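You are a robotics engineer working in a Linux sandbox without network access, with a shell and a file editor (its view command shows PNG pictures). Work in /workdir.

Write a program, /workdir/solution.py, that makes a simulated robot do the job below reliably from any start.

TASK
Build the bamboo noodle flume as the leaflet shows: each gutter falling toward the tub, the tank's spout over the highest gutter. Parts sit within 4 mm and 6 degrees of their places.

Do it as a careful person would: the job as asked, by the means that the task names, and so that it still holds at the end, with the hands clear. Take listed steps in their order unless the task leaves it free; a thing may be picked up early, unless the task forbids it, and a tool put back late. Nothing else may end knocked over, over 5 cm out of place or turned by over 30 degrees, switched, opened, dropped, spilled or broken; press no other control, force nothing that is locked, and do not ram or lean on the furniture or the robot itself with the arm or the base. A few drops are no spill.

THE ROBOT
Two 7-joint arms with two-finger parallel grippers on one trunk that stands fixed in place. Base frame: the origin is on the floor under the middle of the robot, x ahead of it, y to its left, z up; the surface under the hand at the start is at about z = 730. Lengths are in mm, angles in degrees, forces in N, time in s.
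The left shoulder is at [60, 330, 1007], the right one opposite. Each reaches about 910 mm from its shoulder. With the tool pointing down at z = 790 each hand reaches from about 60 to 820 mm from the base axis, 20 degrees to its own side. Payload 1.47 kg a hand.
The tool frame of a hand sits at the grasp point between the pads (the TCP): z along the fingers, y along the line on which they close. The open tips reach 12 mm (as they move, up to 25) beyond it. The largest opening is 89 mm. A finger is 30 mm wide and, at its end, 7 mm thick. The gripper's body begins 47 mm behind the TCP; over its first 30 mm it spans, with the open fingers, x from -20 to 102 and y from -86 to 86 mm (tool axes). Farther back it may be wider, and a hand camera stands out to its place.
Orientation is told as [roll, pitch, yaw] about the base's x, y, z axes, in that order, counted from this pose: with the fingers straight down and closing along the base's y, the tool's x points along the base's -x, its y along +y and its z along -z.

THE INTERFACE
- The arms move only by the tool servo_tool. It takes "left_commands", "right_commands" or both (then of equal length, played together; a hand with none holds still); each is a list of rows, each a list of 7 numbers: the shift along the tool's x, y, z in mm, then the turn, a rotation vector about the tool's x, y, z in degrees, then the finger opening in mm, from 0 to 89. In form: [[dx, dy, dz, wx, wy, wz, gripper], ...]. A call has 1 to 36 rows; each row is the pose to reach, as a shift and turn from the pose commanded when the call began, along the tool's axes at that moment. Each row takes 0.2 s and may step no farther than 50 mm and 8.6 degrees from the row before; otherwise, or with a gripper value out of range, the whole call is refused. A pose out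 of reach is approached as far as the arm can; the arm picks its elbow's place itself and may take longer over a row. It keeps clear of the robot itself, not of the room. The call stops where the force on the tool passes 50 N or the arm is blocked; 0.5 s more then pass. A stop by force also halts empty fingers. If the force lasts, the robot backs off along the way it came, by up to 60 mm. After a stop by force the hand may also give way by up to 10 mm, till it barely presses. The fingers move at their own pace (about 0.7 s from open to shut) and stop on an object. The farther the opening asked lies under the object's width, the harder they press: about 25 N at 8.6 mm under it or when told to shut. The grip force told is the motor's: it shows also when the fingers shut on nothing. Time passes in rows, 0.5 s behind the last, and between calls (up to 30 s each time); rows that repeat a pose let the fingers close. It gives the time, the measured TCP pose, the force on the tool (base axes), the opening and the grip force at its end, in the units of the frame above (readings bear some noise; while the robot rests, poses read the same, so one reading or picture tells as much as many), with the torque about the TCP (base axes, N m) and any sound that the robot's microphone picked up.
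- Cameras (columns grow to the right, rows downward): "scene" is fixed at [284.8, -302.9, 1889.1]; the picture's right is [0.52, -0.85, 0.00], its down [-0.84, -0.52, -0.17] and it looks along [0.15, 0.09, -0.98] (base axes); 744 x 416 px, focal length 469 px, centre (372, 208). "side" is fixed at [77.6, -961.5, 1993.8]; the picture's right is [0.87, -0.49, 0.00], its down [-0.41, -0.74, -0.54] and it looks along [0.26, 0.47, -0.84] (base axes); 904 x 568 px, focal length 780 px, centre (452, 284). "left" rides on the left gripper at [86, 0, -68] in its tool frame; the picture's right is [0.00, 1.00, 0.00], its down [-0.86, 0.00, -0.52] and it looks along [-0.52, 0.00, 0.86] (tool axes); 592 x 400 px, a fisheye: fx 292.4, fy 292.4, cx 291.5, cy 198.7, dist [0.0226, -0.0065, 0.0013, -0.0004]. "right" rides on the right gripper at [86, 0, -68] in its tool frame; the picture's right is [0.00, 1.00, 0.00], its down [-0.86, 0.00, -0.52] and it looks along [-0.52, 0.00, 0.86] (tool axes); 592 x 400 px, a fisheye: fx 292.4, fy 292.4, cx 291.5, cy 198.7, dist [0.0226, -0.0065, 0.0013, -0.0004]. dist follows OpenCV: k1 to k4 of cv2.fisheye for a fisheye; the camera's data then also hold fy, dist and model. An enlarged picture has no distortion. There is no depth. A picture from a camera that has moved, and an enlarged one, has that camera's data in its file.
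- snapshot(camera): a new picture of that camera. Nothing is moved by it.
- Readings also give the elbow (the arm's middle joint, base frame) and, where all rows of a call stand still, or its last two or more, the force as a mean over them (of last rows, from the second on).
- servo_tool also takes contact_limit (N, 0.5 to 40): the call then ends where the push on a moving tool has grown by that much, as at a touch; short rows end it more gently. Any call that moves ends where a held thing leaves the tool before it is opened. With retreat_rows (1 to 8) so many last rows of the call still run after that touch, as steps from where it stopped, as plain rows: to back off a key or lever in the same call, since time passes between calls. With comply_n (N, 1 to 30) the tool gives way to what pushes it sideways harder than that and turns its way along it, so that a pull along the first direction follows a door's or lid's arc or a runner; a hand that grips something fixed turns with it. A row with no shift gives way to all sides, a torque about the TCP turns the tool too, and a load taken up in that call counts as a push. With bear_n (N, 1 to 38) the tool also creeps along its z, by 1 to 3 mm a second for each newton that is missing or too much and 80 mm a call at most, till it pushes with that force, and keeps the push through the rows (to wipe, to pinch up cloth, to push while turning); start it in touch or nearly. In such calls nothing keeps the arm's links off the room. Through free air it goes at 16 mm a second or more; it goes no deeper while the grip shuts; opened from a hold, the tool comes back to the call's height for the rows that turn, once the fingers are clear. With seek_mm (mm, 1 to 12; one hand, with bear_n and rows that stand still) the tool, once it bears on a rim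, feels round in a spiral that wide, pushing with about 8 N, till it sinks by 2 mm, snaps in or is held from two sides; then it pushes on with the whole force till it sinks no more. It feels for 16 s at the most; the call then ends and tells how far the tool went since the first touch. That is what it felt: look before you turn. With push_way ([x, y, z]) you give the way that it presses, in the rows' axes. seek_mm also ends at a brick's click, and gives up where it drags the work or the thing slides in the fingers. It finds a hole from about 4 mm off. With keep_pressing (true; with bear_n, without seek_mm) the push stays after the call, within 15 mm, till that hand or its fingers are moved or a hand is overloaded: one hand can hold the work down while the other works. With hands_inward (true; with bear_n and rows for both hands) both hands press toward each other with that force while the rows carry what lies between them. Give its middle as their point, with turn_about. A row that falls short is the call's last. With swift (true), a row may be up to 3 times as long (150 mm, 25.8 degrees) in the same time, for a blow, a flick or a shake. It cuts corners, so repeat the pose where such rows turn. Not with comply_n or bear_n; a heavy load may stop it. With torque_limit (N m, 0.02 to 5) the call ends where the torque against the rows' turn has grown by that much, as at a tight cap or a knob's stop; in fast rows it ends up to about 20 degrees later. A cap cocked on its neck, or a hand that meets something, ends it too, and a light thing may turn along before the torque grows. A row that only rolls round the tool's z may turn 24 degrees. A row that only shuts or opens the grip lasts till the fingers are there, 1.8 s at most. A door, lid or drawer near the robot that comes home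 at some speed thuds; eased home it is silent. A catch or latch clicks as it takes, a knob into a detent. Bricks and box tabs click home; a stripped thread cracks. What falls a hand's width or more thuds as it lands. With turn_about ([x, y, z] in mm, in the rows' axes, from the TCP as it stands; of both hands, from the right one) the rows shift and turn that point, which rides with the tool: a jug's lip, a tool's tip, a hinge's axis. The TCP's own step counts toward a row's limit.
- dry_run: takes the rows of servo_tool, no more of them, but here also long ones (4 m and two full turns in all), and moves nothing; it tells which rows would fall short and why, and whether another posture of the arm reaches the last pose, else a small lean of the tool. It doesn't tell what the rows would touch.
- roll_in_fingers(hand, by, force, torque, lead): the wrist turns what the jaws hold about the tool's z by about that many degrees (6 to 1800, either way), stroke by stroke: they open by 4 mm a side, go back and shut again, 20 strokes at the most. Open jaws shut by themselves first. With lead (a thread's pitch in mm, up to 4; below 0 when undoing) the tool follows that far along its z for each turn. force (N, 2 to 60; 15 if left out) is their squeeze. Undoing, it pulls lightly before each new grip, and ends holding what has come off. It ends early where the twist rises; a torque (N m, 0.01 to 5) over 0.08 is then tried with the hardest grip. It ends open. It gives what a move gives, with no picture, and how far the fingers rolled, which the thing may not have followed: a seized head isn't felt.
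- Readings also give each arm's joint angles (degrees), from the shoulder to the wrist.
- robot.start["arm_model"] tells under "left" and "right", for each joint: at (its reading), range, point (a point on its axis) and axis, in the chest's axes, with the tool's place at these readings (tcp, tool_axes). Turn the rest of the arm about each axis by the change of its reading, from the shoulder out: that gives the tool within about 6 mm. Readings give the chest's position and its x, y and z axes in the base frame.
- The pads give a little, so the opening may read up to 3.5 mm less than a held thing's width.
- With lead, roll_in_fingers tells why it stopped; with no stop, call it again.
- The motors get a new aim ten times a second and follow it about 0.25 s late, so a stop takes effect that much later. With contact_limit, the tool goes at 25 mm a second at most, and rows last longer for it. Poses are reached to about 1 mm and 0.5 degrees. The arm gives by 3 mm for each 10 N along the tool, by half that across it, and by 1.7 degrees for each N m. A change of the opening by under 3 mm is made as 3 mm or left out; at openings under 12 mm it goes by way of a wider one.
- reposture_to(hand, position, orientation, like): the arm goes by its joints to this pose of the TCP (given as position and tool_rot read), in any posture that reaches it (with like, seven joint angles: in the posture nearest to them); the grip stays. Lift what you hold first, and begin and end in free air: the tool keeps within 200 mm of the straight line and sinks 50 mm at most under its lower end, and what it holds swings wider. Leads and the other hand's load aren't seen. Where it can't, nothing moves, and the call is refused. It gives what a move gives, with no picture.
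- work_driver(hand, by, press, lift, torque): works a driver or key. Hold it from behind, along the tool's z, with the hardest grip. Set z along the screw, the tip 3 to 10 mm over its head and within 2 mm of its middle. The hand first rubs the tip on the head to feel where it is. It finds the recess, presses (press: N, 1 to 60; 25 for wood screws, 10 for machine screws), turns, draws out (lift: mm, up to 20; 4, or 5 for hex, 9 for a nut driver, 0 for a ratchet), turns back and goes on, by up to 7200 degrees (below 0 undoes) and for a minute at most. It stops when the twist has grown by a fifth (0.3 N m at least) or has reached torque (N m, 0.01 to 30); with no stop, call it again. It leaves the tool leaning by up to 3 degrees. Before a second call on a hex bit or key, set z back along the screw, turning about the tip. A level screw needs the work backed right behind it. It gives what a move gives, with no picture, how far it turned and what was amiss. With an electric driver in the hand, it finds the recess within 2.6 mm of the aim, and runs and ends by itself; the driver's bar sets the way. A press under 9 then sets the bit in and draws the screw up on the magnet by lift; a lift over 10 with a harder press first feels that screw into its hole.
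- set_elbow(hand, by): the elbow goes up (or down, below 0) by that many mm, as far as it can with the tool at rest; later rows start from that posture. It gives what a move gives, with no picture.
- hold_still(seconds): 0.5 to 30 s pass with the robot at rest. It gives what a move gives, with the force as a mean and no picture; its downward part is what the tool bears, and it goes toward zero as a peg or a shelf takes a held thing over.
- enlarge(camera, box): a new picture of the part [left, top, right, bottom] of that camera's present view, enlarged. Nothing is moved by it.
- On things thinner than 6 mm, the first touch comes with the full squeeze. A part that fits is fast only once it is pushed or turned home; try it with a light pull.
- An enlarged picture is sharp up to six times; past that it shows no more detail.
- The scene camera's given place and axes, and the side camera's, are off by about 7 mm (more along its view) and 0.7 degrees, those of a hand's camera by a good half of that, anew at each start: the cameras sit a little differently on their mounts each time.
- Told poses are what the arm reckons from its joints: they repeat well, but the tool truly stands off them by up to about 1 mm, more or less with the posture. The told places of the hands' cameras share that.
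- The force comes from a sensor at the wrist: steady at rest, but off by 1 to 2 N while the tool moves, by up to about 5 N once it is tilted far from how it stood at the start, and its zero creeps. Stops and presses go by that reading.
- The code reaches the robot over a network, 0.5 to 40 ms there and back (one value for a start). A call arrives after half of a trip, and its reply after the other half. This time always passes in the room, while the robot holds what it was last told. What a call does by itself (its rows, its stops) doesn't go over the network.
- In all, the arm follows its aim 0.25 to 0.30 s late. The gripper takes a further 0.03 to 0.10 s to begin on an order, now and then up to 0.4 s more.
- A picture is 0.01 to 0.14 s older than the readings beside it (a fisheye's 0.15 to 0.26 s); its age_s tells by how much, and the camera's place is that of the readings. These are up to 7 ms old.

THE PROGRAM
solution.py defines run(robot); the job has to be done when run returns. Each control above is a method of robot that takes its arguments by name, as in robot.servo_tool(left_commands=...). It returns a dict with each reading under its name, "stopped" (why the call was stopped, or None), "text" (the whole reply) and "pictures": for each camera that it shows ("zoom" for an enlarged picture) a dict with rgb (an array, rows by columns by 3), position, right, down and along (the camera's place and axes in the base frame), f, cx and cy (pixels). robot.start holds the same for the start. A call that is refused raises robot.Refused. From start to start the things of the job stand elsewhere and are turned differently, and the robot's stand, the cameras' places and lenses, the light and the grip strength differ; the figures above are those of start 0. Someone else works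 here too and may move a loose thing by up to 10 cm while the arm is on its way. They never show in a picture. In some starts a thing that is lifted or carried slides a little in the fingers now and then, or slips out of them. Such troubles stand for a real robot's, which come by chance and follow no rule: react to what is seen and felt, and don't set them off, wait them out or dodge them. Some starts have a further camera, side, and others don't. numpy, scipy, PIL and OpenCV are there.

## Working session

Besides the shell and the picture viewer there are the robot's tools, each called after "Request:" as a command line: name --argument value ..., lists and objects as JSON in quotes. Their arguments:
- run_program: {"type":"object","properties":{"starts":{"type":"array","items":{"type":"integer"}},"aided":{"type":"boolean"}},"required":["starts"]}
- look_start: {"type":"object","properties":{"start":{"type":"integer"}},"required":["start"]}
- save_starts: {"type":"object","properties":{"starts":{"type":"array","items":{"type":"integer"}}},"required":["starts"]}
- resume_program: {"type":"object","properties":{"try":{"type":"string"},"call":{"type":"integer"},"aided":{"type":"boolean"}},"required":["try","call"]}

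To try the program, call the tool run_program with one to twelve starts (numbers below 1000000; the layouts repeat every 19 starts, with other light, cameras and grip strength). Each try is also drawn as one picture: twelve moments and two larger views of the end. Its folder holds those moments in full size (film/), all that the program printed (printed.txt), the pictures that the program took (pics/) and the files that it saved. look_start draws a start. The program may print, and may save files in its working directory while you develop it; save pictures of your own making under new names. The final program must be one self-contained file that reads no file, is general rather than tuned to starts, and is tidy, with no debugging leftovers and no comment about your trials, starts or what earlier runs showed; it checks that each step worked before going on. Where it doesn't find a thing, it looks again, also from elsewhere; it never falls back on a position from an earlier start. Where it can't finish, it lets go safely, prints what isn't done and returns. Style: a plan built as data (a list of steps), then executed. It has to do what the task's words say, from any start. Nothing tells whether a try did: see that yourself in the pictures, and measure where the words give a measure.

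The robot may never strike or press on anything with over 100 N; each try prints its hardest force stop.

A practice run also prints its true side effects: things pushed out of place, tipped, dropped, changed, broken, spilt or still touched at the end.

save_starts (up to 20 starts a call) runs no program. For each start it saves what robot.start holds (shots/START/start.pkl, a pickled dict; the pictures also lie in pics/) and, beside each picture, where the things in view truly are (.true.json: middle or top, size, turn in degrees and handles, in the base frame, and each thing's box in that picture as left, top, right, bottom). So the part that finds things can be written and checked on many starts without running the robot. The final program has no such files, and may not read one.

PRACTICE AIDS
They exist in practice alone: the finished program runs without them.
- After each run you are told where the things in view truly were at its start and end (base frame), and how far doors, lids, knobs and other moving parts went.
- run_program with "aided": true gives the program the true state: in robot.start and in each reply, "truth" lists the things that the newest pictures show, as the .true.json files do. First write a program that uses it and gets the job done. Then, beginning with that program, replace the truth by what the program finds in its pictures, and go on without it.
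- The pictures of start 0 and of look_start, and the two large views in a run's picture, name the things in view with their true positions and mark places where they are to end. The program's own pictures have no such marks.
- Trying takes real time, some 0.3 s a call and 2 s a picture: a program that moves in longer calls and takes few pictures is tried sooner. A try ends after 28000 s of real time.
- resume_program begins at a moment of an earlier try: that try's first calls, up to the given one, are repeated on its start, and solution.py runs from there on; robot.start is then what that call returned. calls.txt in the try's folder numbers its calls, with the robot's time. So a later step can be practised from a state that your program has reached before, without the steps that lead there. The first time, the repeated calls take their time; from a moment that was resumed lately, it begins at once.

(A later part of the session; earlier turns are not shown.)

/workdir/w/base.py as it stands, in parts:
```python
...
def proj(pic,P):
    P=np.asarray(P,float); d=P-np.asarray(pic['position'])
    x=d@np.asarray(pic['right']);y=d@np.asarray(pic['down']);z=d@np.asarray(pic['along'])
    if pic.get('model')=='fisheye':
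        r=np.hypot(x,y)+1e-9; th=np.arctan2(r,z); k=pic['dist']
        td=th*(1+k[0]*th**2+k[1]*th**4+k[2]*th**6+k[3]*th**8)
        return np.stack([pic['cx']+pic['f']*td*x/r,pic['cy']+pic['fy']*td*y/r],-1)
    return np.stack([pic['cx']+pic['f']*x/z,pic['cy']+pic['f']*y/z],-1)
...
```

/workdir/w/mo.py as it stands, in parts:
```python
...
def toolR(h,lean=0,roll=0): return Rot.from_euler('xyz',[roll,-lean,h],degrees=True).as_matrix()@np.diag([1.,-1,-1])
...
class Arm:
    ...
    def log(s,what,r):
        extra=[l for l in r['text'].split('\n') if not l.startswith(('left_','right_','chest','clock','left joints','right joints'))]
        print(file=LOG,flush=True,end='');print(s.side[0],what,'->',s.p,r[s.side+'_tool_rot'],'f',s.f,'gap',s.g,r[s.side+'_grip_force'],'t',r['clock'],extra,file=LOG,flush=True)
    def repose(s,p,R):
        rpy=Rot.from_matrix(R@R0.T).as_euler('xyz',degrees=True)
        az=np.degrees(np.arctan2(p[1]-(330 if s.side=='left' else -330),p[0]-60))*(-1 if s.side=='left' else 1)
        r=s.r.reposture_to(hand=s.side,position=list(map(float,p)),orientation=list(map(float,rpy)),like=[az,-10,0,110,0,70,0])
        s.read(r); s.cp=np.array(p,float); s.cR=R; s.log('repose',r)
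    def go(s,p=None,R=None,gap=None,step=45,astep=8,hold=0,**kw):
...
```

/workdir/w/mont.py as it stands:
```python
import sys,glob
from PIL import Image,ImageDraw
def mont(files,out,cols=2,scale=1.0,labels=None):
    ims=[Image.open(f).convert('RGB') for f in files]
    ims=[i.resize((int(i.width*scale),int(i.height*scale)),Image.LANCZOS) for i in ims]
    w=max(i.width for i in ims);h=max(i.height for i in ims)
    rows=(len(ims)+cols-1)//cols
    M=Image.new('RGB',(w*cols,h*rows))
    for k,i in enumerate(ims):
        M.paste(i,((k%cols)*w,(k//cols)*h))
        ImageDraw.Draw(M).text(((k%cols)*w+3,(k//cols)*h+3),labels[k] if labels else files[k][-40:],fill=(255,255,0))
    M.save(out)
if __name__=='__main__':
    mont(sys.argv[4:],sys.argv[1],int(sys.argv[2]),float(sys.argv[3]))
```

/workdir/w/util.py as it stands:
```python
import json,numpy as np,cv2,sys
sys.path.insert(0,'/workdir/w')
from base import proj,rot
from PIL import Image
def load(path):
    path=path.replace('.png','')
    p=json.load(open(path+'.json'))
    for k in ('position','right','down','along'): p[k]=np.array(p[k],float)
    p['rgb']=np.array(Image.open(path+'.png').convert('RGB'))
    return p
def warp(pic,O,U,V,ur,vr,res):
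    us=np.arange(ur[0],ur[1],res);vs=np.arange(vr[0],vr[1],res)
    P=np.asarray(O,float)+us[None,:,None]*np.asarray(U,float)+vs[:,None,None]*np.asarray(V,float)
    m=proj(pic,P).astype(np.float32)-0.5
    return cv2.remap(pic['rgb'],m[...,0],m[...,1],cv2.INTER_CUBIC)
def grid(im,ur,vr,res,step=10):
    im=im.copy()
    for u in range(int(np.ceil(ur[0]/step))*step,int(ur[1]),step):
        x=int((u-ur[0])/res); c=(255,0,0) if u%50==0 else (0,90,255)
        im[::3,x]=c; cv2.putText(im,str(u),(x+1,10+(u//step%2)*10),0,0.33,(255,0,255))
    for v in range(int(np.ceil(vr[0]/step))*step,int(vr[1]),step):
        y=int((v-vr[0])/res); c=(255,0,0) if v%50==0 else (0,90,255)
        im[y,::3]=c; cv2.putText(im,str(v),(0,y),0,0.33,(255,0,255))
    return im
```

```bash
cd /workdir; d=$(ls -d runs/* | tail -1); tail -n +5 $d/log.txt | sed 's/  */ /g' | cut -c1-230; python3 w/mont.py w/m1.png 3 0.9 $(ls $d/pics/*.png | grep -v /000 )
```

```text
post
r go [ 416. -567. 950.] -> [ 416.6 -567. 949.9] [0.0, -0.2, 120.2] f [-0.3 -0.5 0.6] gap 49.9 0.1 t 10.7 []
r go [ 416. -567. 848.] -> [ 416. -567.6 848.7] [0.0, -0.1, 120.1] f [0. 0. 0.6] gap 49.9 0.1 t 11.9 []
r go [ 416. -567. 808.] -> [ 415.5 -566.6 807.7] [0.0, 0.0, 120.2] f [-0.1 0. 0.1] gap 49.9 0.1 t 13.0 []
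r go [ 416. -567. 808.] -> [ 415.6 -566.8 807.8] [0.0, 0.0, 120.2] f [-0.1 -0.3 0.2] gap 28.2 24.9 t 14.8 []
r go [ 416. -567. 948.] -> [ 415.5 -566.5 948.1] [0.0, -0.1, 120.2] f [-0.1 -0.2 -0.1] gap 28.2 25.2 t 16.5 []
r go [ 560.8 -408.8 950. ] -> [ 561.2 -409.3 950.4] [0.0, 0.0, 120.1] f [ 0.1 -0.2 0.1] gap 28.2 24.7 t 18.1 []
r go [ 560.8 -408.8 836. ] -> [ 560.5 -408.8 836. ] [0.0, -0.1, 120.2] f [-0.1 -0.1 0. ] gap 28.2 25.4 t 19.6 []
r go [ 560.8 -408.8 808. ] -> [ 561.1 -408.8 814.8] [0.0, -0.1, 120.2] f [-0.1 0.1 0.8] gap 28.2 25.1 t 22.2 ["stopped in row 10 (right hand): the force on the tool changed by as much as was asked; the commanded pose now lies on t
r go [ 560.8 -408.8 836. ] -> [ 559.8 -408.6 834.6] [0.0, -0.1, 120.1] f [-0.4 -0.1 -0.9] gap 28.2 25.1 t 22.9 []
r go [ 560.8 -407.8 836. ] -> [ 560.5 -407.5 836.1] [0.0, -0.1, 120.2] f [-0.2 -0.4 -0.2] gap 28.2 25.2 t 24.1 []
r go [ 560.8 -407.8 808. ] -> [ 560.5 -408.3 815.1] [0.0, 0.0, 120.2] f [ 0. -0.9 0.8] gap 28.2 24.9 t 26.6 ["stopped in row 10 (right hand): the force on the tool changed by as much as was asked; the commanded pose now lies on th
r go [ 560.8 -407.8 836. ] -> [ 560.7 -407.3 836.1] [0.0, -0.1, 120.2] f [ 0. -0.2 -0.1] gap 28.2 24.9 t 27.6 []
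r go [ 560.8 -407.2 836. ] -> [ 561.4 -406.7 835.7] [0.0, -0.1, 120.2] f [-0.2 0. -0.3] gap 28.2 24.3 t 28.7 []
r go [ 560.8 -407.2 808. ] -> [ 560.9 -407.9 814.9] [0.3, 0.4, 120.1] f [ 0. -2. 0.5] gap 28.2 25.3 t 31.3 ["stopped in row 10 (right hand): the force on the tool changed by as much as was asked; the commanded pose now lies on the
r go [ 560.8 -407.2 836. ] -> [ 561.1 -406.9 836. ] [0.0, 0.2, 120.0] f [-0.1 -0.2 -0.4] gap 28.2 24.9 t 32.8 []
r go [ 560.8 -406.8 836. ] -> [ 561. -406. 835.8] [0.0, 0.2, 120.0] f [ 0.1 -0.3 -0.1] gap 28.2 25.1 t 34.7 []
r go [ 560.8 -406.8 808. ] -> [ 560.9 -406.7 825.5] [0.3, 0.7, 120.0] f [ 0.1 -1.8 0.6] gap 28.2 24.7 t 36.6 ["stopped in row 7 (right hand): the force on the tool changed by as much as was asked; the commanded pose now lies on th
r go [ 560.8 -406.8 836. ] -> [ 560.1 -405.2 835.2] [-0.2, 0.1, 120.0] f [-0.1 -0.1 -0.4] gap 27.5 25.4 t 37.3 []
r go [ 560.8 -405.8 836. ] -> [ 561.2 -404.6 836.2] [-0.2, 0.2, 120.0] f [ 0.1 -0.1 -0.5] gap 27.5 25.5 t 38.5 []
r go [ 560.8 -405.8 808. ] -> [ 560.6 -405. 827.7] [-0.2, 0.1, 120.0] f [0. 0.2 0.3] gap 27.5 25.3 t 40.2 ["stopped in row 6 (right hand): the force on the tool changed by as much as was asked; the commanded pose now lies on the r
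r go [ 560.8 -405.8 836. ] -> [ 560.2 -405.3 835.7] [-0.2, 0.2, 120.0] f [ 0. 0. -0.4] gap 27.5 25.4 t 41.0 []
r go [ 560.5 -268.8 860. ] -> [ 560.5 -267.7 860.2] [-0.1, 0.0, 120.0] f [-0.3 0.3 -0.3] gap 27.5 25.1 t 42.4 []
r go [ 560.5 -268.8 836. ] -> [ 560.3 -268.4 836.4] [-0.1, -0.1, 120.0] f [ 0.1 -0.1 -0.3] gap 27.5 24.7 t 43.5 []
r go [ 560.5 -268.8 808. ] -> [ 560.3 -268.9 814.9] [0.0, 0.1, 120.0] f [ 0.2 -1.3 0.4] gap 27.5 25.2 t 46.0 ["stopped in row 10 (right hand): the force on the tool changed by as much as was asked; the commanded pose now lies on t
r go [ 560.3 -268.9 814.9] -> [ 560.6 -268.4 814.9] [0.0, 0.1, 120.0] f [0.1 0. 0.3] gap 44.5 0.1 t 47.4 []
r go [ 560.5 -268.8 950. ] -> [ 560.2 -268.7 949.3] [0.0, 0.1, 120.0] f [ 0.1 -0.5 -0.3] gap 44.5 0.1 t 48.7 []
short
r go [ 410. -292. 950.] -> [ 410.5 -292.1 950. ] [-0.2, 0.0, 180.0] f [0.4 0.2 0.2] gap 39.7 0.2 t 50.9 []
r go [ 410. -292. 825.] -> [ 412.2 -291.1 829.4] [0.3, 0.0, 179.9] f [0. 0.3 8.3] gap 40.0 1.0 t 52.1 []
r go [ 410. -292. 785.] -> [ 408.1 -292.2 780.4] [-0.3, -0.1, 179.8] f [0.1 0.3 0.1] gap 39.7 0.0 t 53.4 []
r go [ 410. -292. 785.] -> [ 408. -292.2 780.3] [-0.3, -0.1, 179.8] f [0.2 0.1 0. ] gap 28.2 24.8 t 55.0 []
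r go [ 410. -292. 935.] -> [ 409.4 -291.3 935.3] [-0.3, -0.1, 179.9] f [-0.2 -0.1 0. ] gap 28.2 24.9 t 56.9 []
r go [ 560.8 -408.8 935. ] -> [ 561.7 -407. 935.9] [0.0, 0.2, 90.2] f [ 0.1 -0.2 -0.4] gap 28.2 24.9 t 59.9 []
r go [ 560.8 -408.8 806. ] -> [ 561.4 -407.9 806.7] [0.0, 0.2, 90.2] f [ 0.1 -0.2 -0.2] gap 28.2 25.2 t 61.4 []
r go [ 560.8 -408.8 778. ] -> [ 561.2 -407.7 791. ] [0.0, 0.2, 90.2] f [-0.6 0.1 0.3] gap 28.2 24.5 t 63.6 ["stopped in row 9 (right hand): the force on the tool changed by as much as was asked; the commanded pose now lies on the 
r go [ 561.2 -407.7 791. ] -> [ 561.8 -408.7 790.9] [0.0, 0.2, 90.2] f [ 0.1 -0.1 0.1] gap 44.8 0.0 t 65.0 []
r go [ 560.8 -408.8 950. ] -> [ 560.6 -409.4 950.2] [-0.1, 0.2, 90.2] f [ 0.4 -0.1 0.2] gap 44.8 0.0 t 66.5 []
short
tub
[[ 1.66533454e-16 9.63162567e-01 -2.68919821e-01]
 [ 1.00000000e+00 -1.66533454e-16 5.55111512e-17]
 [ 0.00000000e+00 -2.68919821e-01 -9.63162567e-01]]
r go [ 664. -570. 950.] -> [ 648.2 -545.8 949.8] [-14.7, -3.2, -116.0] f [-0.4 0. -0.2] gap 25.6 0.1 t 71.0 ['right hand out of reach, approached as far as the arm can: row 20 (row 20: the arm is stretched; short by 4.0 mm and 3.0
r go [ 674.8 -570. 809.5] -> [ 671.9 -570.2 808.8] [-14.3, -3.6, -116.2] f [ 0.1 0. -0.1] gap 25.6 0.1 t 73.0 []
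r go [ 664. -570. 771.] -> [ 663.2 -570.9 774.6] [-13.5, -3.2, -116.4] f [-0.5 -0.7 6.4] gap 25.9 0.3 t 74.6 []
r go [ 664. -570. 771.] -> [ 663.5 -570. 776.5] [-13.7, -3.4, -116.5] f [-1. 0.2 9.1] gap 0.0 19.4 t 76.4 []
r go [ 664. -570. 891.] -> [ 660.8 -569.6 884.7] [-14.1, -3.7, -116.3] f [ 0.1 -0.2 0.4] gap 0.0 18.8 t 79.0 []
r go [ 508. -489.8 890. ] -> [ 645. -560.4 886.2] [-14.4, -3.9, -116.2] f [ 0.2 -0.3 0.2] gap 0.0 18.9 t 80.0 ['right hand out of reach, approached as far as the arm can: row 1 (row 1: joint 4 at its end (1 is at the shoulder); sh
r go [ 508. -489.8 800. ] -> [ 645. -560.4 885.8] [-14.4, -3.9, -116.2] f [ 0.1 -0.2 0.1] gap 0.0 19.0 t 80.8 ['right hand out of reach, approached as far as the arm can: row 1 (row 1: joint 4 at its end (1 is at the shoulder); sh
```

View /workdir/w/m1.png

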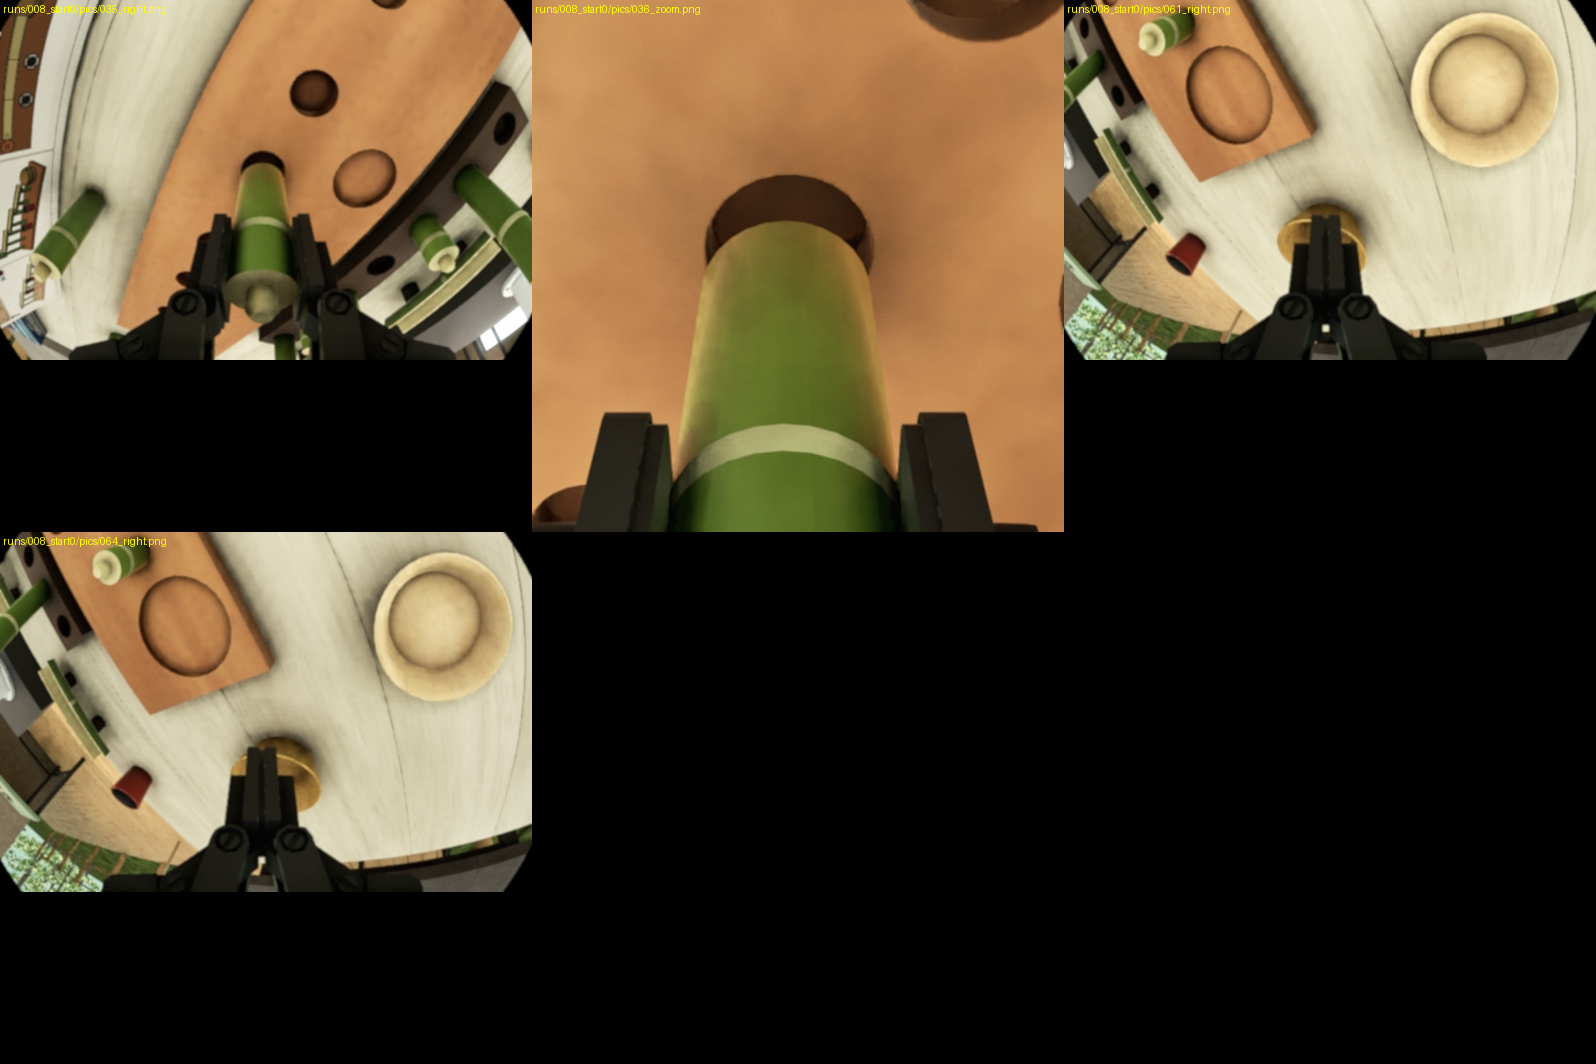

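```bash
cd /workdir; grep -m1 -o '\["stopped in row 10.*' runs/008_start0/log.txt; grep -o "\['right hand out of.*" runs/008_start0/log.txt | head -2
cp w/mo.py solution.py; cat >> solution.py <<'E'
def run(robot):
    R=Arm(robot,'right');L=Arm(robot,'left')
    b=[t for t in robot.start['truth'] if t['name']=='flume board'][0]['centre']
    truth={}
    def snap(A):
        r=A.snap()
        for t in r['truth']: truth[(t['name'],tuple(t['centre']))]=t
    for A in (L,R): A.go([A.p[0],A.p[1],1080])
    L.repose([330,450,1080],toolR(0,20))
    R.repose([370,-200,1080],toolR(0,30))
    for p in ([370,-200],[370,-450],[370,-700],[630,-700],[630,-450],[630,-200]):
        R.go([*p,1050],toolR(0,30),hold=1); snap(R)
    x,y=b[0],b[1]-80
    for p,h,l in (([x-50,y,960],0,30),([x-20,y+60,960],80,0),([x-20,y,960],0,0),([x-20,y-60,960],-80,0)):
        R.go(p,toolR(h,l),hold=2); snap(R)
    R.go([300,-600,1080],toolR(0,20))
    for p in ([370,300],[370,50],[630,50],[630,300]):
        L.go([*p,1050],toolR(0,30),hold=1); snap(L)
    x,y=b[0]-30,b[1]+260
    for p,h,l in (([x-50,y,960],0,30),([x-20,y+60,960],80,0),([x-20,y,960],0,0),([x-20,y-60,960],-80,0)):
        L.go(p,toolR(h,l),hold=2); snap(L)
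    json.dump(list(truth.values()),open('truth.json','w'))
E
```

```text
["stopped in row 10 (right hand): the force on the tool changed by as much as was asked; the commanded pose now lies on the row's line, as far along as the tool got"]
['right hand out of reach, approached as far as the arm can: row 20 (row 20: the arm is stretched; short by 4.0 mm and 3.0 degrees)']
['right hand out of reach, approached as far as the arm can: row 1 (row 1: joint 4 at its end (1 is at the shoulder); short by 22.0 mm and 0.0 degrees)']
```

Request:
run_program --starts '[3,9,10,11,12,15,17,18]' --aided true

```text
start 3: the program ran to its end; ended at 55 s after 41 calls; force stops 0; side effects: none; picture: runs/009_start3/film.png
truly, at the start (base frame, mm): flume board middle [538.0, -316.0, 740.0], turned -90.0 degrees; tank post middle [409.0, -128.0, 817.0], turned -91.0 degrees; long post middle [405.0, -407.0, 801.0], turned -91.0 degrees; long post middle [407.0, -239.0, 801.0], turned -91.0 degrees; medium post middle [404.0, -463.0, 785.0], turned -91.0 degrees; medium post middle [320.0, 20.0, 778.0], turned 157.0 degrees; short post middle [313.0, 113.0, 762.0], turned -2.0 degrees; short post middle [658.0, -196.0, 762.0], turned -174.0 degrees; bamboo gutter middle [325.0, -101.0, 752.0], turned -89.0 degrees; bamboo gutter middle [310.0, -303.0, 752.0], turned -103.0 degrees; bamboo gutter middle [295.0, -510.0, 752.0], turned -93.0 degrees; bamboo tank middle [585.0, 118.0, 770.0], turned -55.0 degrees; tank lid middle [407.0, 78.0, 743.0], turned -173.0 degrees; noodle tub middle [714.0, -714.0, 749.0], turned 119.0 degrees; straining basket middle [433.0, -795.0, 752.0], turned -64.0 degrees; dipping cup middle [400.0, -49.0, 758.0], turned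 91.0 degrees
truly, at the end (base frame, mm): flume board middle [538.0, -316.0, 740.0], turned -90.0 degrees; tank post middle [409.0, -128.0, 817.0], turned -91.0 degrees; long post middle [405.0, -407.0, 801.0], turned -91.0 degrees; long post middle [407.0, -239.0, 801.0], turned -91.0 degrees; medium post middle [404.0, -463.0, 785.0], turned -91.0 degrees; medium post middle [320.0, 20.0, 778.0], turned 157.0 degrees; short post middle [313.0, 113.0, 762.0], turned -2.0 degrees; short post middle [658.0, -196.0, 762.0], turned -174.0 degrees; bamboo gutter middle [325.0, -101.0, 752.0], turned -89.0 degrees; bamboo gutter middle [310.0, -303.0, 752.0], turned -103.0 degrees; bamboo gutter middle [295.0, -510.0, 752.0], turned -93.0 degrees; bamboo tank middle [585.0, 118.0, 770.0], turned -55.0 degrees; tank lid middle [407.0, 78.0, 743.0], turned -173.0 degrees; noodle tub middle [714.0, -714.0, 749.0], turned 119.0 degrees; straining basket middle [433.0, -795.0, 752.0], turned -64.0 degrees; dipping cup middle [400.0, -49.0, 758.0], turned 91.0 degrees

start 9: the program ran to its end; ended at 55 s after 41 calls; force stops 0; side effects: none; picture: runs/009_start9/film.png
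truly, at the start (base frame, mm): flume board middle [522.0, -223.0, 740.0], turned -90.0 degrees; tank post middle [400.0, -32.0, 817.0], turned -90.0 degrees; long post middle [400.0, -312.0, 801.0], turned -90.0 degrees; long post middle [400.0, -144.0, 801.0], turned -90.0 degrees; medium post middle [391.0, -439.0, 778.0], turned 116.0 degrees; medium post middle [347.0, -72.0, 778.0], turned -166.0 degrees; short post middle [382.0, 162.0, 762.0], turned 23.0 degrees; short post middle [400.0, -256.0, 769.0], turned -90.0 degrees; bamboo gutter middle [319.0, 48.0, 752.0], turned -88.0 degrees; bamboo gutter middle [317.0, -206.0, 752.0], turned -90.0 degrees; bamboo gutter middle [320.0, -394.0, 752.0], turned -90.0 degrees; bamboo tank middle [654.0, 259.0, 770.0], turned -80.0 degrees; tank lid middle [543.0, 313.0, 743.0], turned -8.0 degrees; noodle tub middle [575.0, -652.0, 749.0], turned 85.0 degrees; straining basket middle [439.0, -629.0, 752.0], turned 77.0 degrees; dipping cup middle [509.0, 174.0, 758.0], turned 162.0 degrees
truly, at the end (base frame, mm): flume board middle [522.0, -223.0, 740.0], turned -90.0 degrees; tank post middle [400.0, -32.0, 817.0], turned -90.0 degrees; long post middle [400.0, -312.0, 801.0], turned -90.0 degrees; long post middle [400.0, -144.0, 801.0], turned -90.0 degrees; medium post middle [391.0, -439.0, 778.0], turned 116.0 degrees; medium post middle [347.0, -72.0, 778.0], turned -166.0 degrees; short post middle [382.0, 162.0, 762.0], turned 23.0 degrees; short post middle [400.0, -256.0, 769.0], turned -90.0 degrees; bamboo gutter middle [319.0, 48.0, 752.0], turned -88.0 degrees; bamboo gutter middle [317.0, -206.0, 752.0], turned -90.0 degrees; bamboo gutter middle [320.0, -394.0, 752.0], turned -90.0 degrees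; bamboo tank middle [654.0, 259.0, 770.0], turned -80.0 degrees; tank lid middle [543.0, 313.0, 743.0], turned -8.0 degrees; noodle tub middle [575.0, -652.0, 749.0], turned 85.0 degrees; straining basket middle [439.0, -629.0, 752.0], turned 77.0 degrees; dipping cup middle [509.0, 174.0, 758.0], turned 162.0 degrees

start 10: the program ran to its end; ended at 54 s after 41 calls; force stops 0; side effects: none; picture: runs/009_start10/film.png
truly, at the start (base frame, mm): flume board middle [529.0, -311.0, 740.0], turned -89.0 degrees; tank post middle [394.0, -116.0, 817.0], turned -91.0 degrees; long post middle [390.0, -396.0, 801.0], turned -91.0 degrees; long post middle [392.0, -228.0, 801.0], turned -91.0 degrees; medium post middle [727.0, -496.0, 778.0], turned -150.0 degrees; medium post middle [391.0, -284.0, 785.0], turned -91.0 degrees; short post middle [398.0, 144.0, 762.0], turned -115.0 degrees; short post middle [668.0, -485.0, 762.0], turned 174.0 degrees; bamboo gutter middle [347.0, -32.0, 752.0], turned -13.0 degrees; bamboo gutter middle [320.0, -355.0, 752.0], turned -88.0 degrees; bamboo gutter middle [306.0, -620.0, 752.0], turned -99.0 degrees; bamboo tank middle [504.0, 72.0, 770.0], turned -147.0 degrees; tank lid middle [537.0, 194.0, 743.0], turned -41.0 degrees; noodle tub middle [564.0, -771.0, 749.0], turned -134.0 degrees; straining basket middle [406.0, -687.0, 752.0], turned -89.0 degrees; dipping cup middle [354.0, 54.0, 758.0], turned -99.0 degrees
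truly, at the end (base frame, mm): flume board middle [529.0, -311.0, 740.0], turned -89.0 degrees; tank post middle [394.0, -116.0, 817.0], turned -91.0 degrees; long post middle [390.0, -396.0, 801.0], turned -91.0 degrees; long post middle [392.0, -228.0, 801.0], turned -91.0 degrees; medium post middle [727.0, -496.0, 778.0], turned -150.0 degrees; medium post middle [391.0, -284.0, 785.0], turned -91.0 degrees; short post middle [398.0, 144.0, 762.0], turned -115.0 degrees; short post middle [668.0, -485.0, 762.0], turned 174.0 degrees; bamboo gutter middle [347.0, -32.0, 752.0], turned -13.0 degrees; bamboo gutter middle [320.0, -355.0, 752.0], turned -88.0 degrees; bamboo gutter middle [306.0, -620.0, 752.0], turned -99.0 degrees; bamboo tank middle [504.0, 72.0, 770.0], turned -147.0 degrees; tank lid middle [537.0, 194.0, 743.0], turned -41.0 degrees; noodle tub middle [564.0, -771.0, 749.0], turned -134.0 degrees; straining basket middle [406.0, -687.0, 752.0], turned -89.0 degrees; dipping cup middle [354.0, 54.0, 758.0], turned -99.0 degrees

start 11: the program ran to its end; ended at 54 s after 41 calls; force stops 0; side effects: none; picture: runs/009_start11/film.png
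truly, at the start (base frame, mm): flume board middle [537.0, -200.0, 740.0], turned -90.0 degrees; tank post middle [410.0, 35.0, 817.0], turned -91.0 degrees; long post middle [407.0, -245.0, 801.0], turned -91.0 degrees; long post middle [409.0, -77.0, 801.0], turned -91.0 degrees; medium post middle [406.0, -301.0, 785.0], turned -91.0 degrees; medium post middle [269.0, -227.0, 778.0], turned -22.0 degrees; short post middle [713.0, 23.0, 762.0], turned -177.0 degrees; short post middle [407.0, -189.0, 769.0], turned -91.0 degrees; bamboo gutter middle [311.0, 4.0, 752.0], turned -76.0 degrees; bamboo gutter middle [340.0, -219.0, 752.0], turned -91.0 degrees; bamboo gutter middle [305.0, -439.0, 752.0], turned 84.0 degrees; bamboo tank middle [718.0, 153.0, 770.0], turned 29.0 degrees; tank lid middle [419.0, 220.0, 743.0], turned 54.0 degrees; noodle tub middle [725.0, -572.0, 749.0], turned -137.0 degrees; straining basket middle [387.0, -609.0, 752.0], turned -105.0 degrees; dipping cup middle [547.0, 173.0, 758.0], turned -28.0 degrees
truly, at the end (base frame, mm): flume board middle [537.0, -200.0, 740.0], turned -90.0 degrees; tank post middle [410.0, 35.0, 817.0], turned -91.0 degrees; long post middle [407.0, -245.0, 801.0], turned -91.0 degrees; long post middle [409.0, -77.0, 801.0], turned -91.0 degrees; medium post middle [406.0, -301.0, 785.0], turned -91.0 degrees; medium post middle [269.0, -227.0, 778.0], turned -22.0 degrees; short post middle [713.0, 23.0, 762.0], turned -177.0 degrees; short post middle [407.0, -189.0, 769.0], turned -91.0 degrees; bamboo gutter middle [311.0, 4.0, 752.0], turned -76.0 degrees; bamboo gutter middle [340.0, -219.0, 752.0], turned -91.0 degrees; bamboo gutter middle [305.0, -439.0, 752.0], turned 84.0 degrees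; bamboo tank middle [718.0, 153.0, 770.0], turned 29.0 degrees; tank lid middle [419.0, 220.0, 743.0], turned 54.0 degrees; noodle tub middle [725.0, -572.0, 749.0], turned -137.0 degrees; straining basket middle [387.0, -609.0, 752.0], turned -105.0 degrees; dipping cup middle [547.0, 173.0, 758.0], turned -28.0 degrees

start 12: the program ran to its end; ended at 55 s after 41 calls; force stops 0; side effects: none; picture: runs/009_start12/film.png
truly, at the start (base frame, mm): flume board middle [684.0, -118.0, 740.0], turned 88.0 degrees; tank post middle [541.0, 95.0, 817.0], turned -91.0 degrees; long post middle [536.0, -185.0, 801.0], turned -91.0 degrees; long post middle [539.0, -17.0, 801.0], turned -91.0 degrees; medium post middle [474.0, -474.0, 778.0], turned -99.0 degrees; medium post middle [538.0, -73.0, 785.0], turned -91.0 degrees; short post middle [555.0, 165.0, 762.0], turned -34.0 degrees; short post middle [419.0, -262.0, 762.0], turned 78.0 degrees; bamboo gutter middle [453.0, 78.0, 752.0], turned -90.0 degrees; bamboo gutter middle [470.0, -99.0, 752.0], turned -90.0 degrees; bamboo gutter middle [470.0, -294.0, 752.0], turned -90.0 degrees; bamboo tank middle [753.0, 401.0, 770.0], turned -170.0 degrees; tank lid middle [761.0, 294.0, 743.0], turned -166.0 degrees; noodle tub middle [796.0, -541.0, 749.0], turned 58.0 degrees; straining basket middle [626.0, -559.0, 752.0], turned 151.0 degrees; dipping cup middle [545.0, 292.0, 758.0], turned 48.0 degrees
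truly, at the end (base frame, mm): flume board middle [684.0, -118.0, 740.0], turned 88.0 degrees; tank post middle [541.0, 95.0, 817.0], turned -91.0 degrees; long post middle [536.0, -185.0, 801.0], turned -91.0 degrees; long post middle [539.0, -17.0, 801.0], turned -91.0 degrees; medium post middle [474.0, -474.0, 778.0], turned -99.0 degrees; medium post middle [538.0, -73.0, 785.0], turned -91.0 degrees; short post middle [555.0, 165.0, 762.0], turned -34.0 degrees; short post middle [419.0, -262.0, 762.0], turned 78.0 degrees; bamboo gutter middle [453.0, 78.0, 752.0], turned -90.0 degrees; bamboo gutter middle [470.0, -99.0, 752.0], turned -90.0 degrees; bamboo gutter middle [470.0, -294.0, 752.0], turned -90.0 degrees; bamboo tank middle [753.0, 401.0, 770.0], turned -170.0 degrees; tank lid middle [761.0, 294.0, 743.0], turned -166.0 degrees; noodle tub middle [796.0, -541.0, 749.0], turned 58.0 degrees; straining basket middle [626.0, -559.0, 752.0], turned 151.0 degrees; dipping cup middle [545.0, 292.0, 758.0], turned 48.0 degrees

start 15: the program ran to its end; ended at 55 s after 41 calls; force stops 0; side effects: none; picture: runs/009_start15/film.png
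truly, at the start (base frame, mm): flume board middle [637.0, -300.0, 740.0], turned -90.0 degrees; tank post middle [514.0, -124.0, 817.0], turned -92.0 degrees; long post middle [502.0, -404.0, 801.0], turned -92.0 degrees; long post middle [509.0, -236.0, 801.0], turned -92.0 degrees; medium post middle [745.0, -299.0, 778.0], turned -88.0 degrees; medium post middle [371.0, -346.0, 778.0], turned 88.0 degrees; short post middle [635.0, 124.0, 762.0], turned 64.0 degrees; short post middle [505.0, -348.0, 769.0], turned -92.0 degrees; bamboo gutter middle [417.0, -114.0, 752.0], turned -86.0 degrees; bamboo gutter middle [435.0, -318.0, 752.0], turned -91.0 degrees; bamboo gutter middle [411.0, -529.0, 752.0], turned -93.0 degrees; bamboo tank middle [716.0, 119.0, 770.0], turned 124.0 degrees; tank lid middle [517.0, 54.0, 743.0], turned -107.0 degrees; noodle tub middle [629.0, -702.0, 749.0], turned 148.0 degrees; straining basket middle [445.0, -757.0, 752.0], turned 17.0 degrees; dipping cup middle [417.0, 58.0, 758.0], turned 179.0 degrees
truly, at the end (base frame, mm): flume board middle [637.0, -300.0, 740.0], turned -90.0 degrees; tank post middle [514.0, -124.0, 817.0], turned -92.0 degrees; long post middle [502.0, -404.0, 801.0], turned -92.0 degrees; long post middle [509.0, -236.0, 801.0], turned -92.0 degrees; medium post middle [745.0, -299.0, 778.0], turned -88.0 degrees; medium post middle [371.0, -346.0, 778.0], turned 88.0 degrees; short post middle [635.0, 124.0, 762.0], turned 64.0 degrees; short post middle [505.0, -348.0, 769.0], turned -92.0 degrees; bamboo gutter middle [417.0, -114.0, 752.0], turned -86.0 degrees; bamboo gutter middle [435.0, -318.0, 752.0], turned -91.0 degrees; bamboo gutter middle [411.0, -529.0, 752.0], turned -93.0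 degrees; bamboo tank middle [716.0, 119.0, 770.0], turned 124.0 degrees; tank lid middle [517.0, 54.0, 743.0], turned -107.0 degrees; noodle tub middle [629.0, -702.0, 749.0], turned 148.0 degrees; straining basket middle [445.0, -757.0, 752.0], turned 17.0 degrees; dipping cup middle [417.0, 58.0, 758.0], turned 179.0 degrees

start 17: the program ran to its end; ended at 54 s after 41 calls; force stops 0; side effects: none; picture: runs/009_start17/film.png
truly, at the start (base frame, mm): flume board middle [530.0, -241.0, 740.0], turned -89.0 degrees; tank post middle [400.0, -82.0, 817.0], turned -90.0 degrees; long post middle [400.0, -362.0, 801.0], turned -90.0 degrees; long post middle [400.0, -194.0, 801.0], turned -90.0 degrees; medium post middle [647.0, -543.0, 778.0], turned -114.0 degrees; medium post middle [400.0, -250.0, 785.0], turned -90.0 degrees; short post middle [652.0, -173.0, 762.0], turned 91.0 degrees; short post middle [400.0, -306.0, 769.0], turned -90.0 degrees; bamboo gutter middle [333.0, 3.0, 752.0], turned 94.0 degrees; bamboo gutter middle [333.0, -203.0, 752.0], turned 88.0 degrees; bamboo gutter middle [308.0, -398.0, 752.0], turned -99.0 degrees; bamboo tank middle [683.0, 178.0, 770.0], turned -91.0 degrees; tank lid middle [531.0, 145.0, 743.0], turned -178.0 degrees; noodle tub middle [676.0, -638.0, 749.0], turned 93.0 degrees; straining basket middle [477.0, -648.0, 752.0], turned -177.0 degrees; dipping cup middle [340.0, 139.0, 758.0], turned 102.0 degrees
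truly, at the end (base frame, mm): flume board middle [530.0, -241.0, 740.0], turned -89.0 degrees; tank post middle [400.0, -82.0, 817.0], turned -90.0 degrees; long post middle [400.0, -362.0, 801.0], turned -90.0 degrees; long post middle [400.0, -194.0, 801.0], turned -90.0 degrees; medium post middle [647.0, -543.0, 778.0], turned -114.0 degrees; medium post middle [400.0, -250.0, 785.0], turned -90.0 degrees; short post middle [652.0, -173.0, 762.0], turned 91.0 degrees; short post middle [400.0, -306.0, 769.0], turned -90.0 degrees; bamboo gutter middle [333.0, 3.0, 752.0], turned 94.0 degrees; bamboo gutter middle [333.0, -203.0, 752.0], turned 88.0 degrees; bamboo gutter middle [308.0, -398.0, 752.0], turned -99.0 degrees; bamboo tank middle [683.0, 178.0, 770.0], turned -91.0 degrees; tank lid middle [531.0, 145.0, 743.0], turned -178.0 degrees; noodle tub middle [676.0, -638.0, 749.0], turned 93.0 degrees; straining basket middle [477.0, -648.0, 752.0], turned -177.0 degrees; dipping cup middle [340.0, 139.0, 758.0], turned 102.0 degrees

start 18: the program ran to its end; ended at 57 s after 41 calls; force stops 0; side effects: none; picture: runs/009_start18/film.png
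truly, at the start (base frame, mm): flume board middle [546.0, -143.0, 740.0], turned -87.0 degrees; tank post middle [400.0, -45.0, 817.0], turned -90.0 degrees; long post middle [399.0, -325.0, 801.0], turned -90.0 degrees; long post middle [399.0, -157.0, 801.0], turned -90.0 degrees; medium post middle [398.0, -381.0, 785.0], turned -90.0 degrees; medium post middle [399.0, -213.0, 785.0], turned -90.0 degrees; short post middle [383.0, 180.0, 762.0], turned 31.0 degrees; short post middle [252.0, -255.0, 762.0], turned 119.0 degrees; bamboo gutter middle [311.0, -8.0, 752.0], turned -89.0 degrees; bamboo gutter middle [320.0, -199.0, 752.0], turned -90.0 degrees; bamboo gutter middle [301.0, -423.0, 752.0], turned -83.0 degrees; bamboo tank middle [469.0, 244.0, 770.0], turned 115.0 degrees; tank lid middle [398.0, 87.0, 743.0], turned -85.0 degrees; noodle tub middle [684.0, -614.0, 749.0], turned 133.0 degrees; straining basket middle [468.0, -622.0, 752.0], turned -122.0 degrees; dipping cup middle [353.0, 254.0, 758.0], turned 19.0 degrees
truly, at the end (base frame, mm): flume board middle [546.0, -143.0, 740.0], turned -87.0 degrees; tank post middle [400.0, -45.0, 817.0], turned -90.0 degrees; long post middle [399.0, -325.0, 801.0], turned -90.0 degrees; long post middle [399.0, -157.0, 801.0], turned -90.0 degrees; medium post middle [398.0, -381.0, 785.0], turned -90.0 degrees; medium post middle [399.0, -213.0, 785.0], turned -90.0 degrees; short post middle [383.0, 180.0, 762.0], turned 31.0 degrees; short post middle [252.0, -255.0, 762.0], turned 119.0 degrees; bamboo gutter middle [311.0, -8.0, 752.0], turned -89.0 degrees; bamboo gutter middle [320.0, -199.0, 752.0], turned -90.0 degrees; bamboo gutter middle [301.0, -423.0, 752.0], turned -83.0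 degrees; bamboo tank middle [469.0, 244.0, 770.0], turned 115.0 degrees; tank lid middle [398.0, 87.0, 743.0], turned -85.0 degrees; noodle tub middle [684.0, -614.0, 749.0], turned 133.0 degrees; straining basket middle [468.0, -622.0, 752.0], turned -122.0 degrees; dipping cup middle [353.0, 254.0, 758.0], turned 19.0 degrees
```

```bash
cd /workdir; grep -l "out of reach\|stopped" runs/009*/log.txt; python3 w/mont.py w/m1.png 4 0.75 $(for d in runs/009*; do ls $d/pics/*.png | grep -v /000 | sed -n '2p;6p'; done)
```

```text
(no output)
```

View /workdir/w/m1.png

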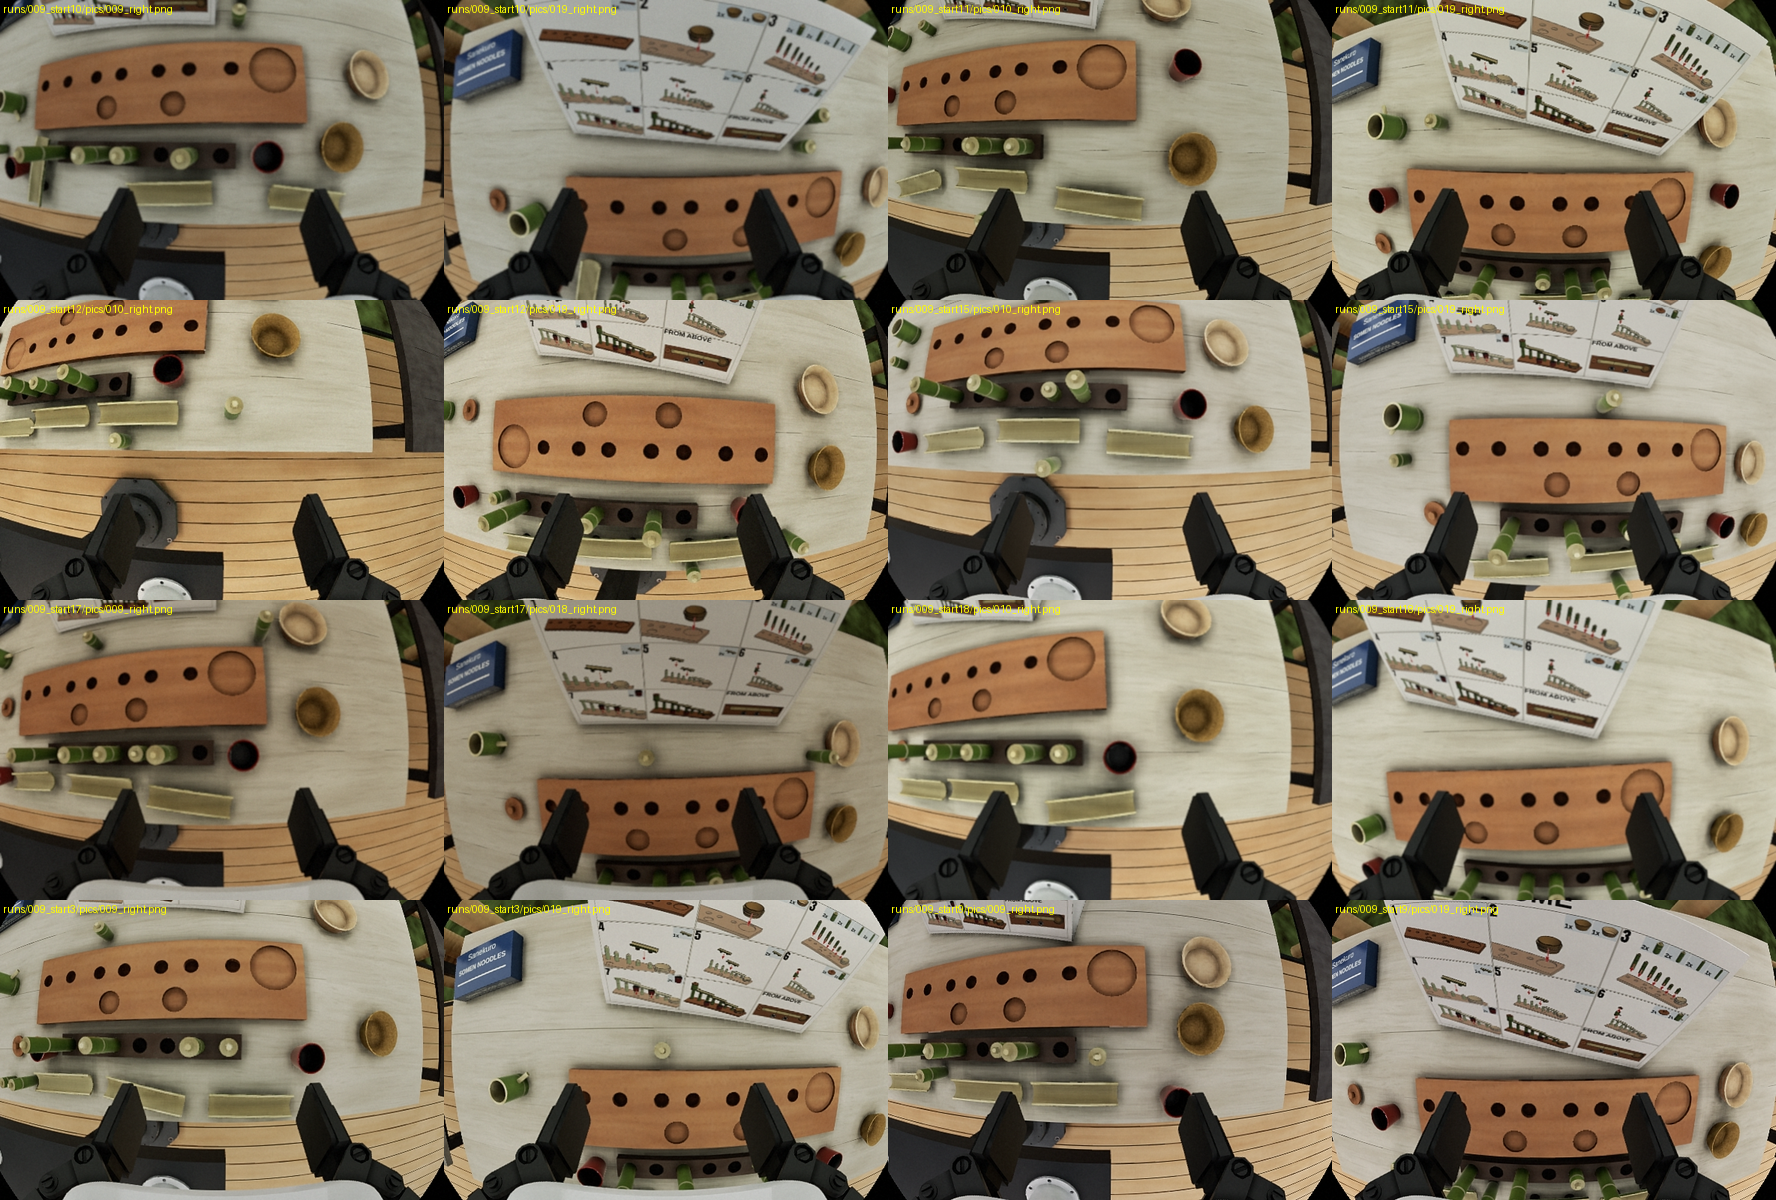

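```bash
cd /workdir; cat > w/col.py <<'E'
import sys;sys.path.insert(0,'w')
from cal0 import *
np.set_printoptions(precision=2,suppress=True,linewidth=200)
rng=np.random.default_rng(0)
S={}
def samp(p,P):
    u=proj(p,P).astype(int); ok=(u[:,0]>30)&(u[:,0]<560)&(u[:,1]>5)&(u[:,1]<245)
    return p['rgb'][u[ok,1],u[ok,0]].astype(float)
def disc(c,r,z,n=40):
    a=rng.uniform(0,6.3,n);q=r*np.sqrt(rng.uniform(0,1,n)); return np.c_[c[0]+q*np.cos(a),c[1]+q*np.sin(a),np.full(n,z)]
for run in sorted(glob.glob('runs/00[79]*')):
    T=json.load(open(run+'/truth.json'))
    fs=[f for f in sorted(glob.glob(f'{run}/pics/*.png')) if '/000' not in f and 'zoom' not in f]
    b=[t for t in T if t['name']=='flume board'][0]['centre']
    for f in fs:
        p=load(f)
        c=samp(p,np.c_[rng.uniform(b[0]-200,b[0]+300,2000),rng.uniform(b[1]-600,b[1]+500,2000),np.full(2000,730)])
        ok=(c.max(1)-c.min(1)<0.25*c.max(1))&(c.mean(1)>70); w=np.median(c[ok],0)
        def add(k,P):
            c=samp(p,P)
            if len(c):
                l=np.log((c+10)/(w+10)); S.setdefault(k,[]).append(np.c_[l.mean(1),l[:,0]-l[:,1],l[:,1]-l[:,2]])
        l=np.log((c[ok]+10)/(w+10));S.setdefault('table',[]).append(np.c_[l.mean(1),l[:,0]-l[:,1],l[:,1]-l[:,2]][:100])
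        S.setdefault('w',[]).append(np.array([[w.mean(),np.log(w[0]/w[1]),np.log(w[1]/w[2])]]))
        for t in T:
            n=t['name'];c=np.array(t['centre']);top=t['foot_top_z'][1];y=np.radians(t['yaw']);d=np.array([np.cos(y),np.sin(y),0])
            ob=np.degrees(np.arctan2(np.linalg.norm((p['position']-c)[:2]),p['position'][2]-c[2]))
            if ob>50: continue
            if n=='flume board': add('board',c+[0,0,10]+d*rng.uniform(-280,180,(40,1)))
            if n=='tank lid': add('lid',disc(c,23,743))
            if n=='noodle tub': add('tub',disc(c,47,top))
            if n=='straining basket': add('basket',disc(c,42,top))
            if n=='dipping cup':
                add('cupin',disc(c,18,top))
                if ob>30: add('cupout',disc(c,8,742))
            if n=='bamboo tank':
                c=c-15*d;add('tankin',disc(c,16,top))
                if ob>30: add('tankout',disc(c,12,745))
            if n=='bamboo gutter': add('gutter',disc(c,10,770)+d*rng.uniform(-60,60,(40,1)))
            if 'post' in n:
                add('cap',disc(c,8,top-12,10))
                if top>830: add('side%d'%(ob//10*10),disc(c,5,top-65,10))
            if n=='tank post': add('rack',disc(c+d*28,5,750,5)+d*56*rng.integers(0,6,(5,1)))
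for k,v in S.items():
    v=np.concatenate(v); print(f'{k:8s}',len(v),*[np.percentile(v[:,i],[5,25,50,75,95]) for i in range(3)])
E
python3 w/col.py
```

```text
table    18000 [-0.47 -0.1  -0.    0.04  0.09] [-0.02 -0.01  0.    0.01  0.03] [-0.06 -0.02  0.    0.02  0.06]
w        180 [138.67 157.17 168.5  179.46 197.03] [-0.03  0.    0.02  0.03  0.07] [0.06 0.09 0.11 0.14 0.17]
board    3751 [-0.55 -0.48 -0.43 -0.37 -0.3 ] [0.26 0.3  0.33 0.35 0.37] [0.25 0.27 0.29 0.3  0.33]
cap      3256 [-0.75 -0.37 -0.24 -0.14  0.02] [-0.03  0.01  0.03  0.05  0.07] [0.11 0.18 0.23 0.27 0.38]
side20   443 [-1.25 -1.08 -0.99 -0.92 -0.54] [-0.26 -0.23 -0.2  -0.17 -0.08] [0.32 0.52 0.65 0.74 0.8 ]
rack     259 [-1.73 -1.42 -1.27 -1.09 -0.18] [-0.28 -0.05  0.13  0.17  0.22] [0.04 0.09 0.14 0.32 0.8 ]
side0    130 [-0.39 -0.3  -0.2  -0.13 -0.02] [-0.    0.02  0.03  0.04  0.06] [0.14 0.19 0.21 0.25 0.3 ]
gutter   3736 [-0.54 -0.43 -0.37 -0.31 -0.22] [0.02 0.04 0.05 0.06 0.07] [0.2  0.23 0.26 0.28 0.32]
tankin   2010 [-2.48 -2.01 -1.61 -1.28 -0.63] [-0.01  0.03  0.06  0.08  0.13] [0.06 0.27 0.33 0.38 0.46]
tankout  1481 [-1.32 -1.18 -1.04 -0.93 -0.75] [-0.3  -0.26 -0.24 -0.22 -0.19] [0.54 0.61 0.65 0.68 0.81]
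lid      1984 [-1.12 -0.79 -0.67 -0.57 -0.42] [0.31 0.35 0.38 0.4  0.45] [0.24 0.28 0.3  0.32 0.39]
cupin    1876 [-2.94 -2.8  -2.69 -2.53 -1.52] [-0.1  -0.02  0.02  0.09  0.35] [-0.19 -0.13 -0.08 -0.05  0.06]
cupout   1072 [-2.57 -1.59 -1.35 -1.13 -0.79] [0.08 0.67 0.79 0.9  1.11] [-0.08  0.04  0.1   0.13  0.2 ]
side40   718 [-1.5  -1.3  -1.17 -0.94 -0.37] [-0.33 -0.28 -0.25 -0.15 -0.06] [0.25 0.54 0.77 0.84 0.94]
side10   180 [-1.2  -1.02 -0.78 -0.41 -0.13] [-0.23 -0.19 -0.13 -0.01  0.05] [0.18 0.27 0.46 0.62 0.7 ]
side30   568 [-1.39 -1.24 -1.08 -0.73 -0.31] [-0.3  -0.26 -0.22 -0.11 -0.02] [0.23 0.4  0.7  0.81 0.9 ]
basket   1315 [-1.39 -1.11 -0.89 -0.72 -0.55] [0.21 0.24 0.25 0.27 0.3 ] [0.44 0.49 0.52 0.56 0.68]
tub      1711 [-0.64 -0.41 -0.24 -0.14 -0.04] [0.07 0.1  0.13 0.15 0.18] [0.13 0.17 0.19 0.21 0.25]
```

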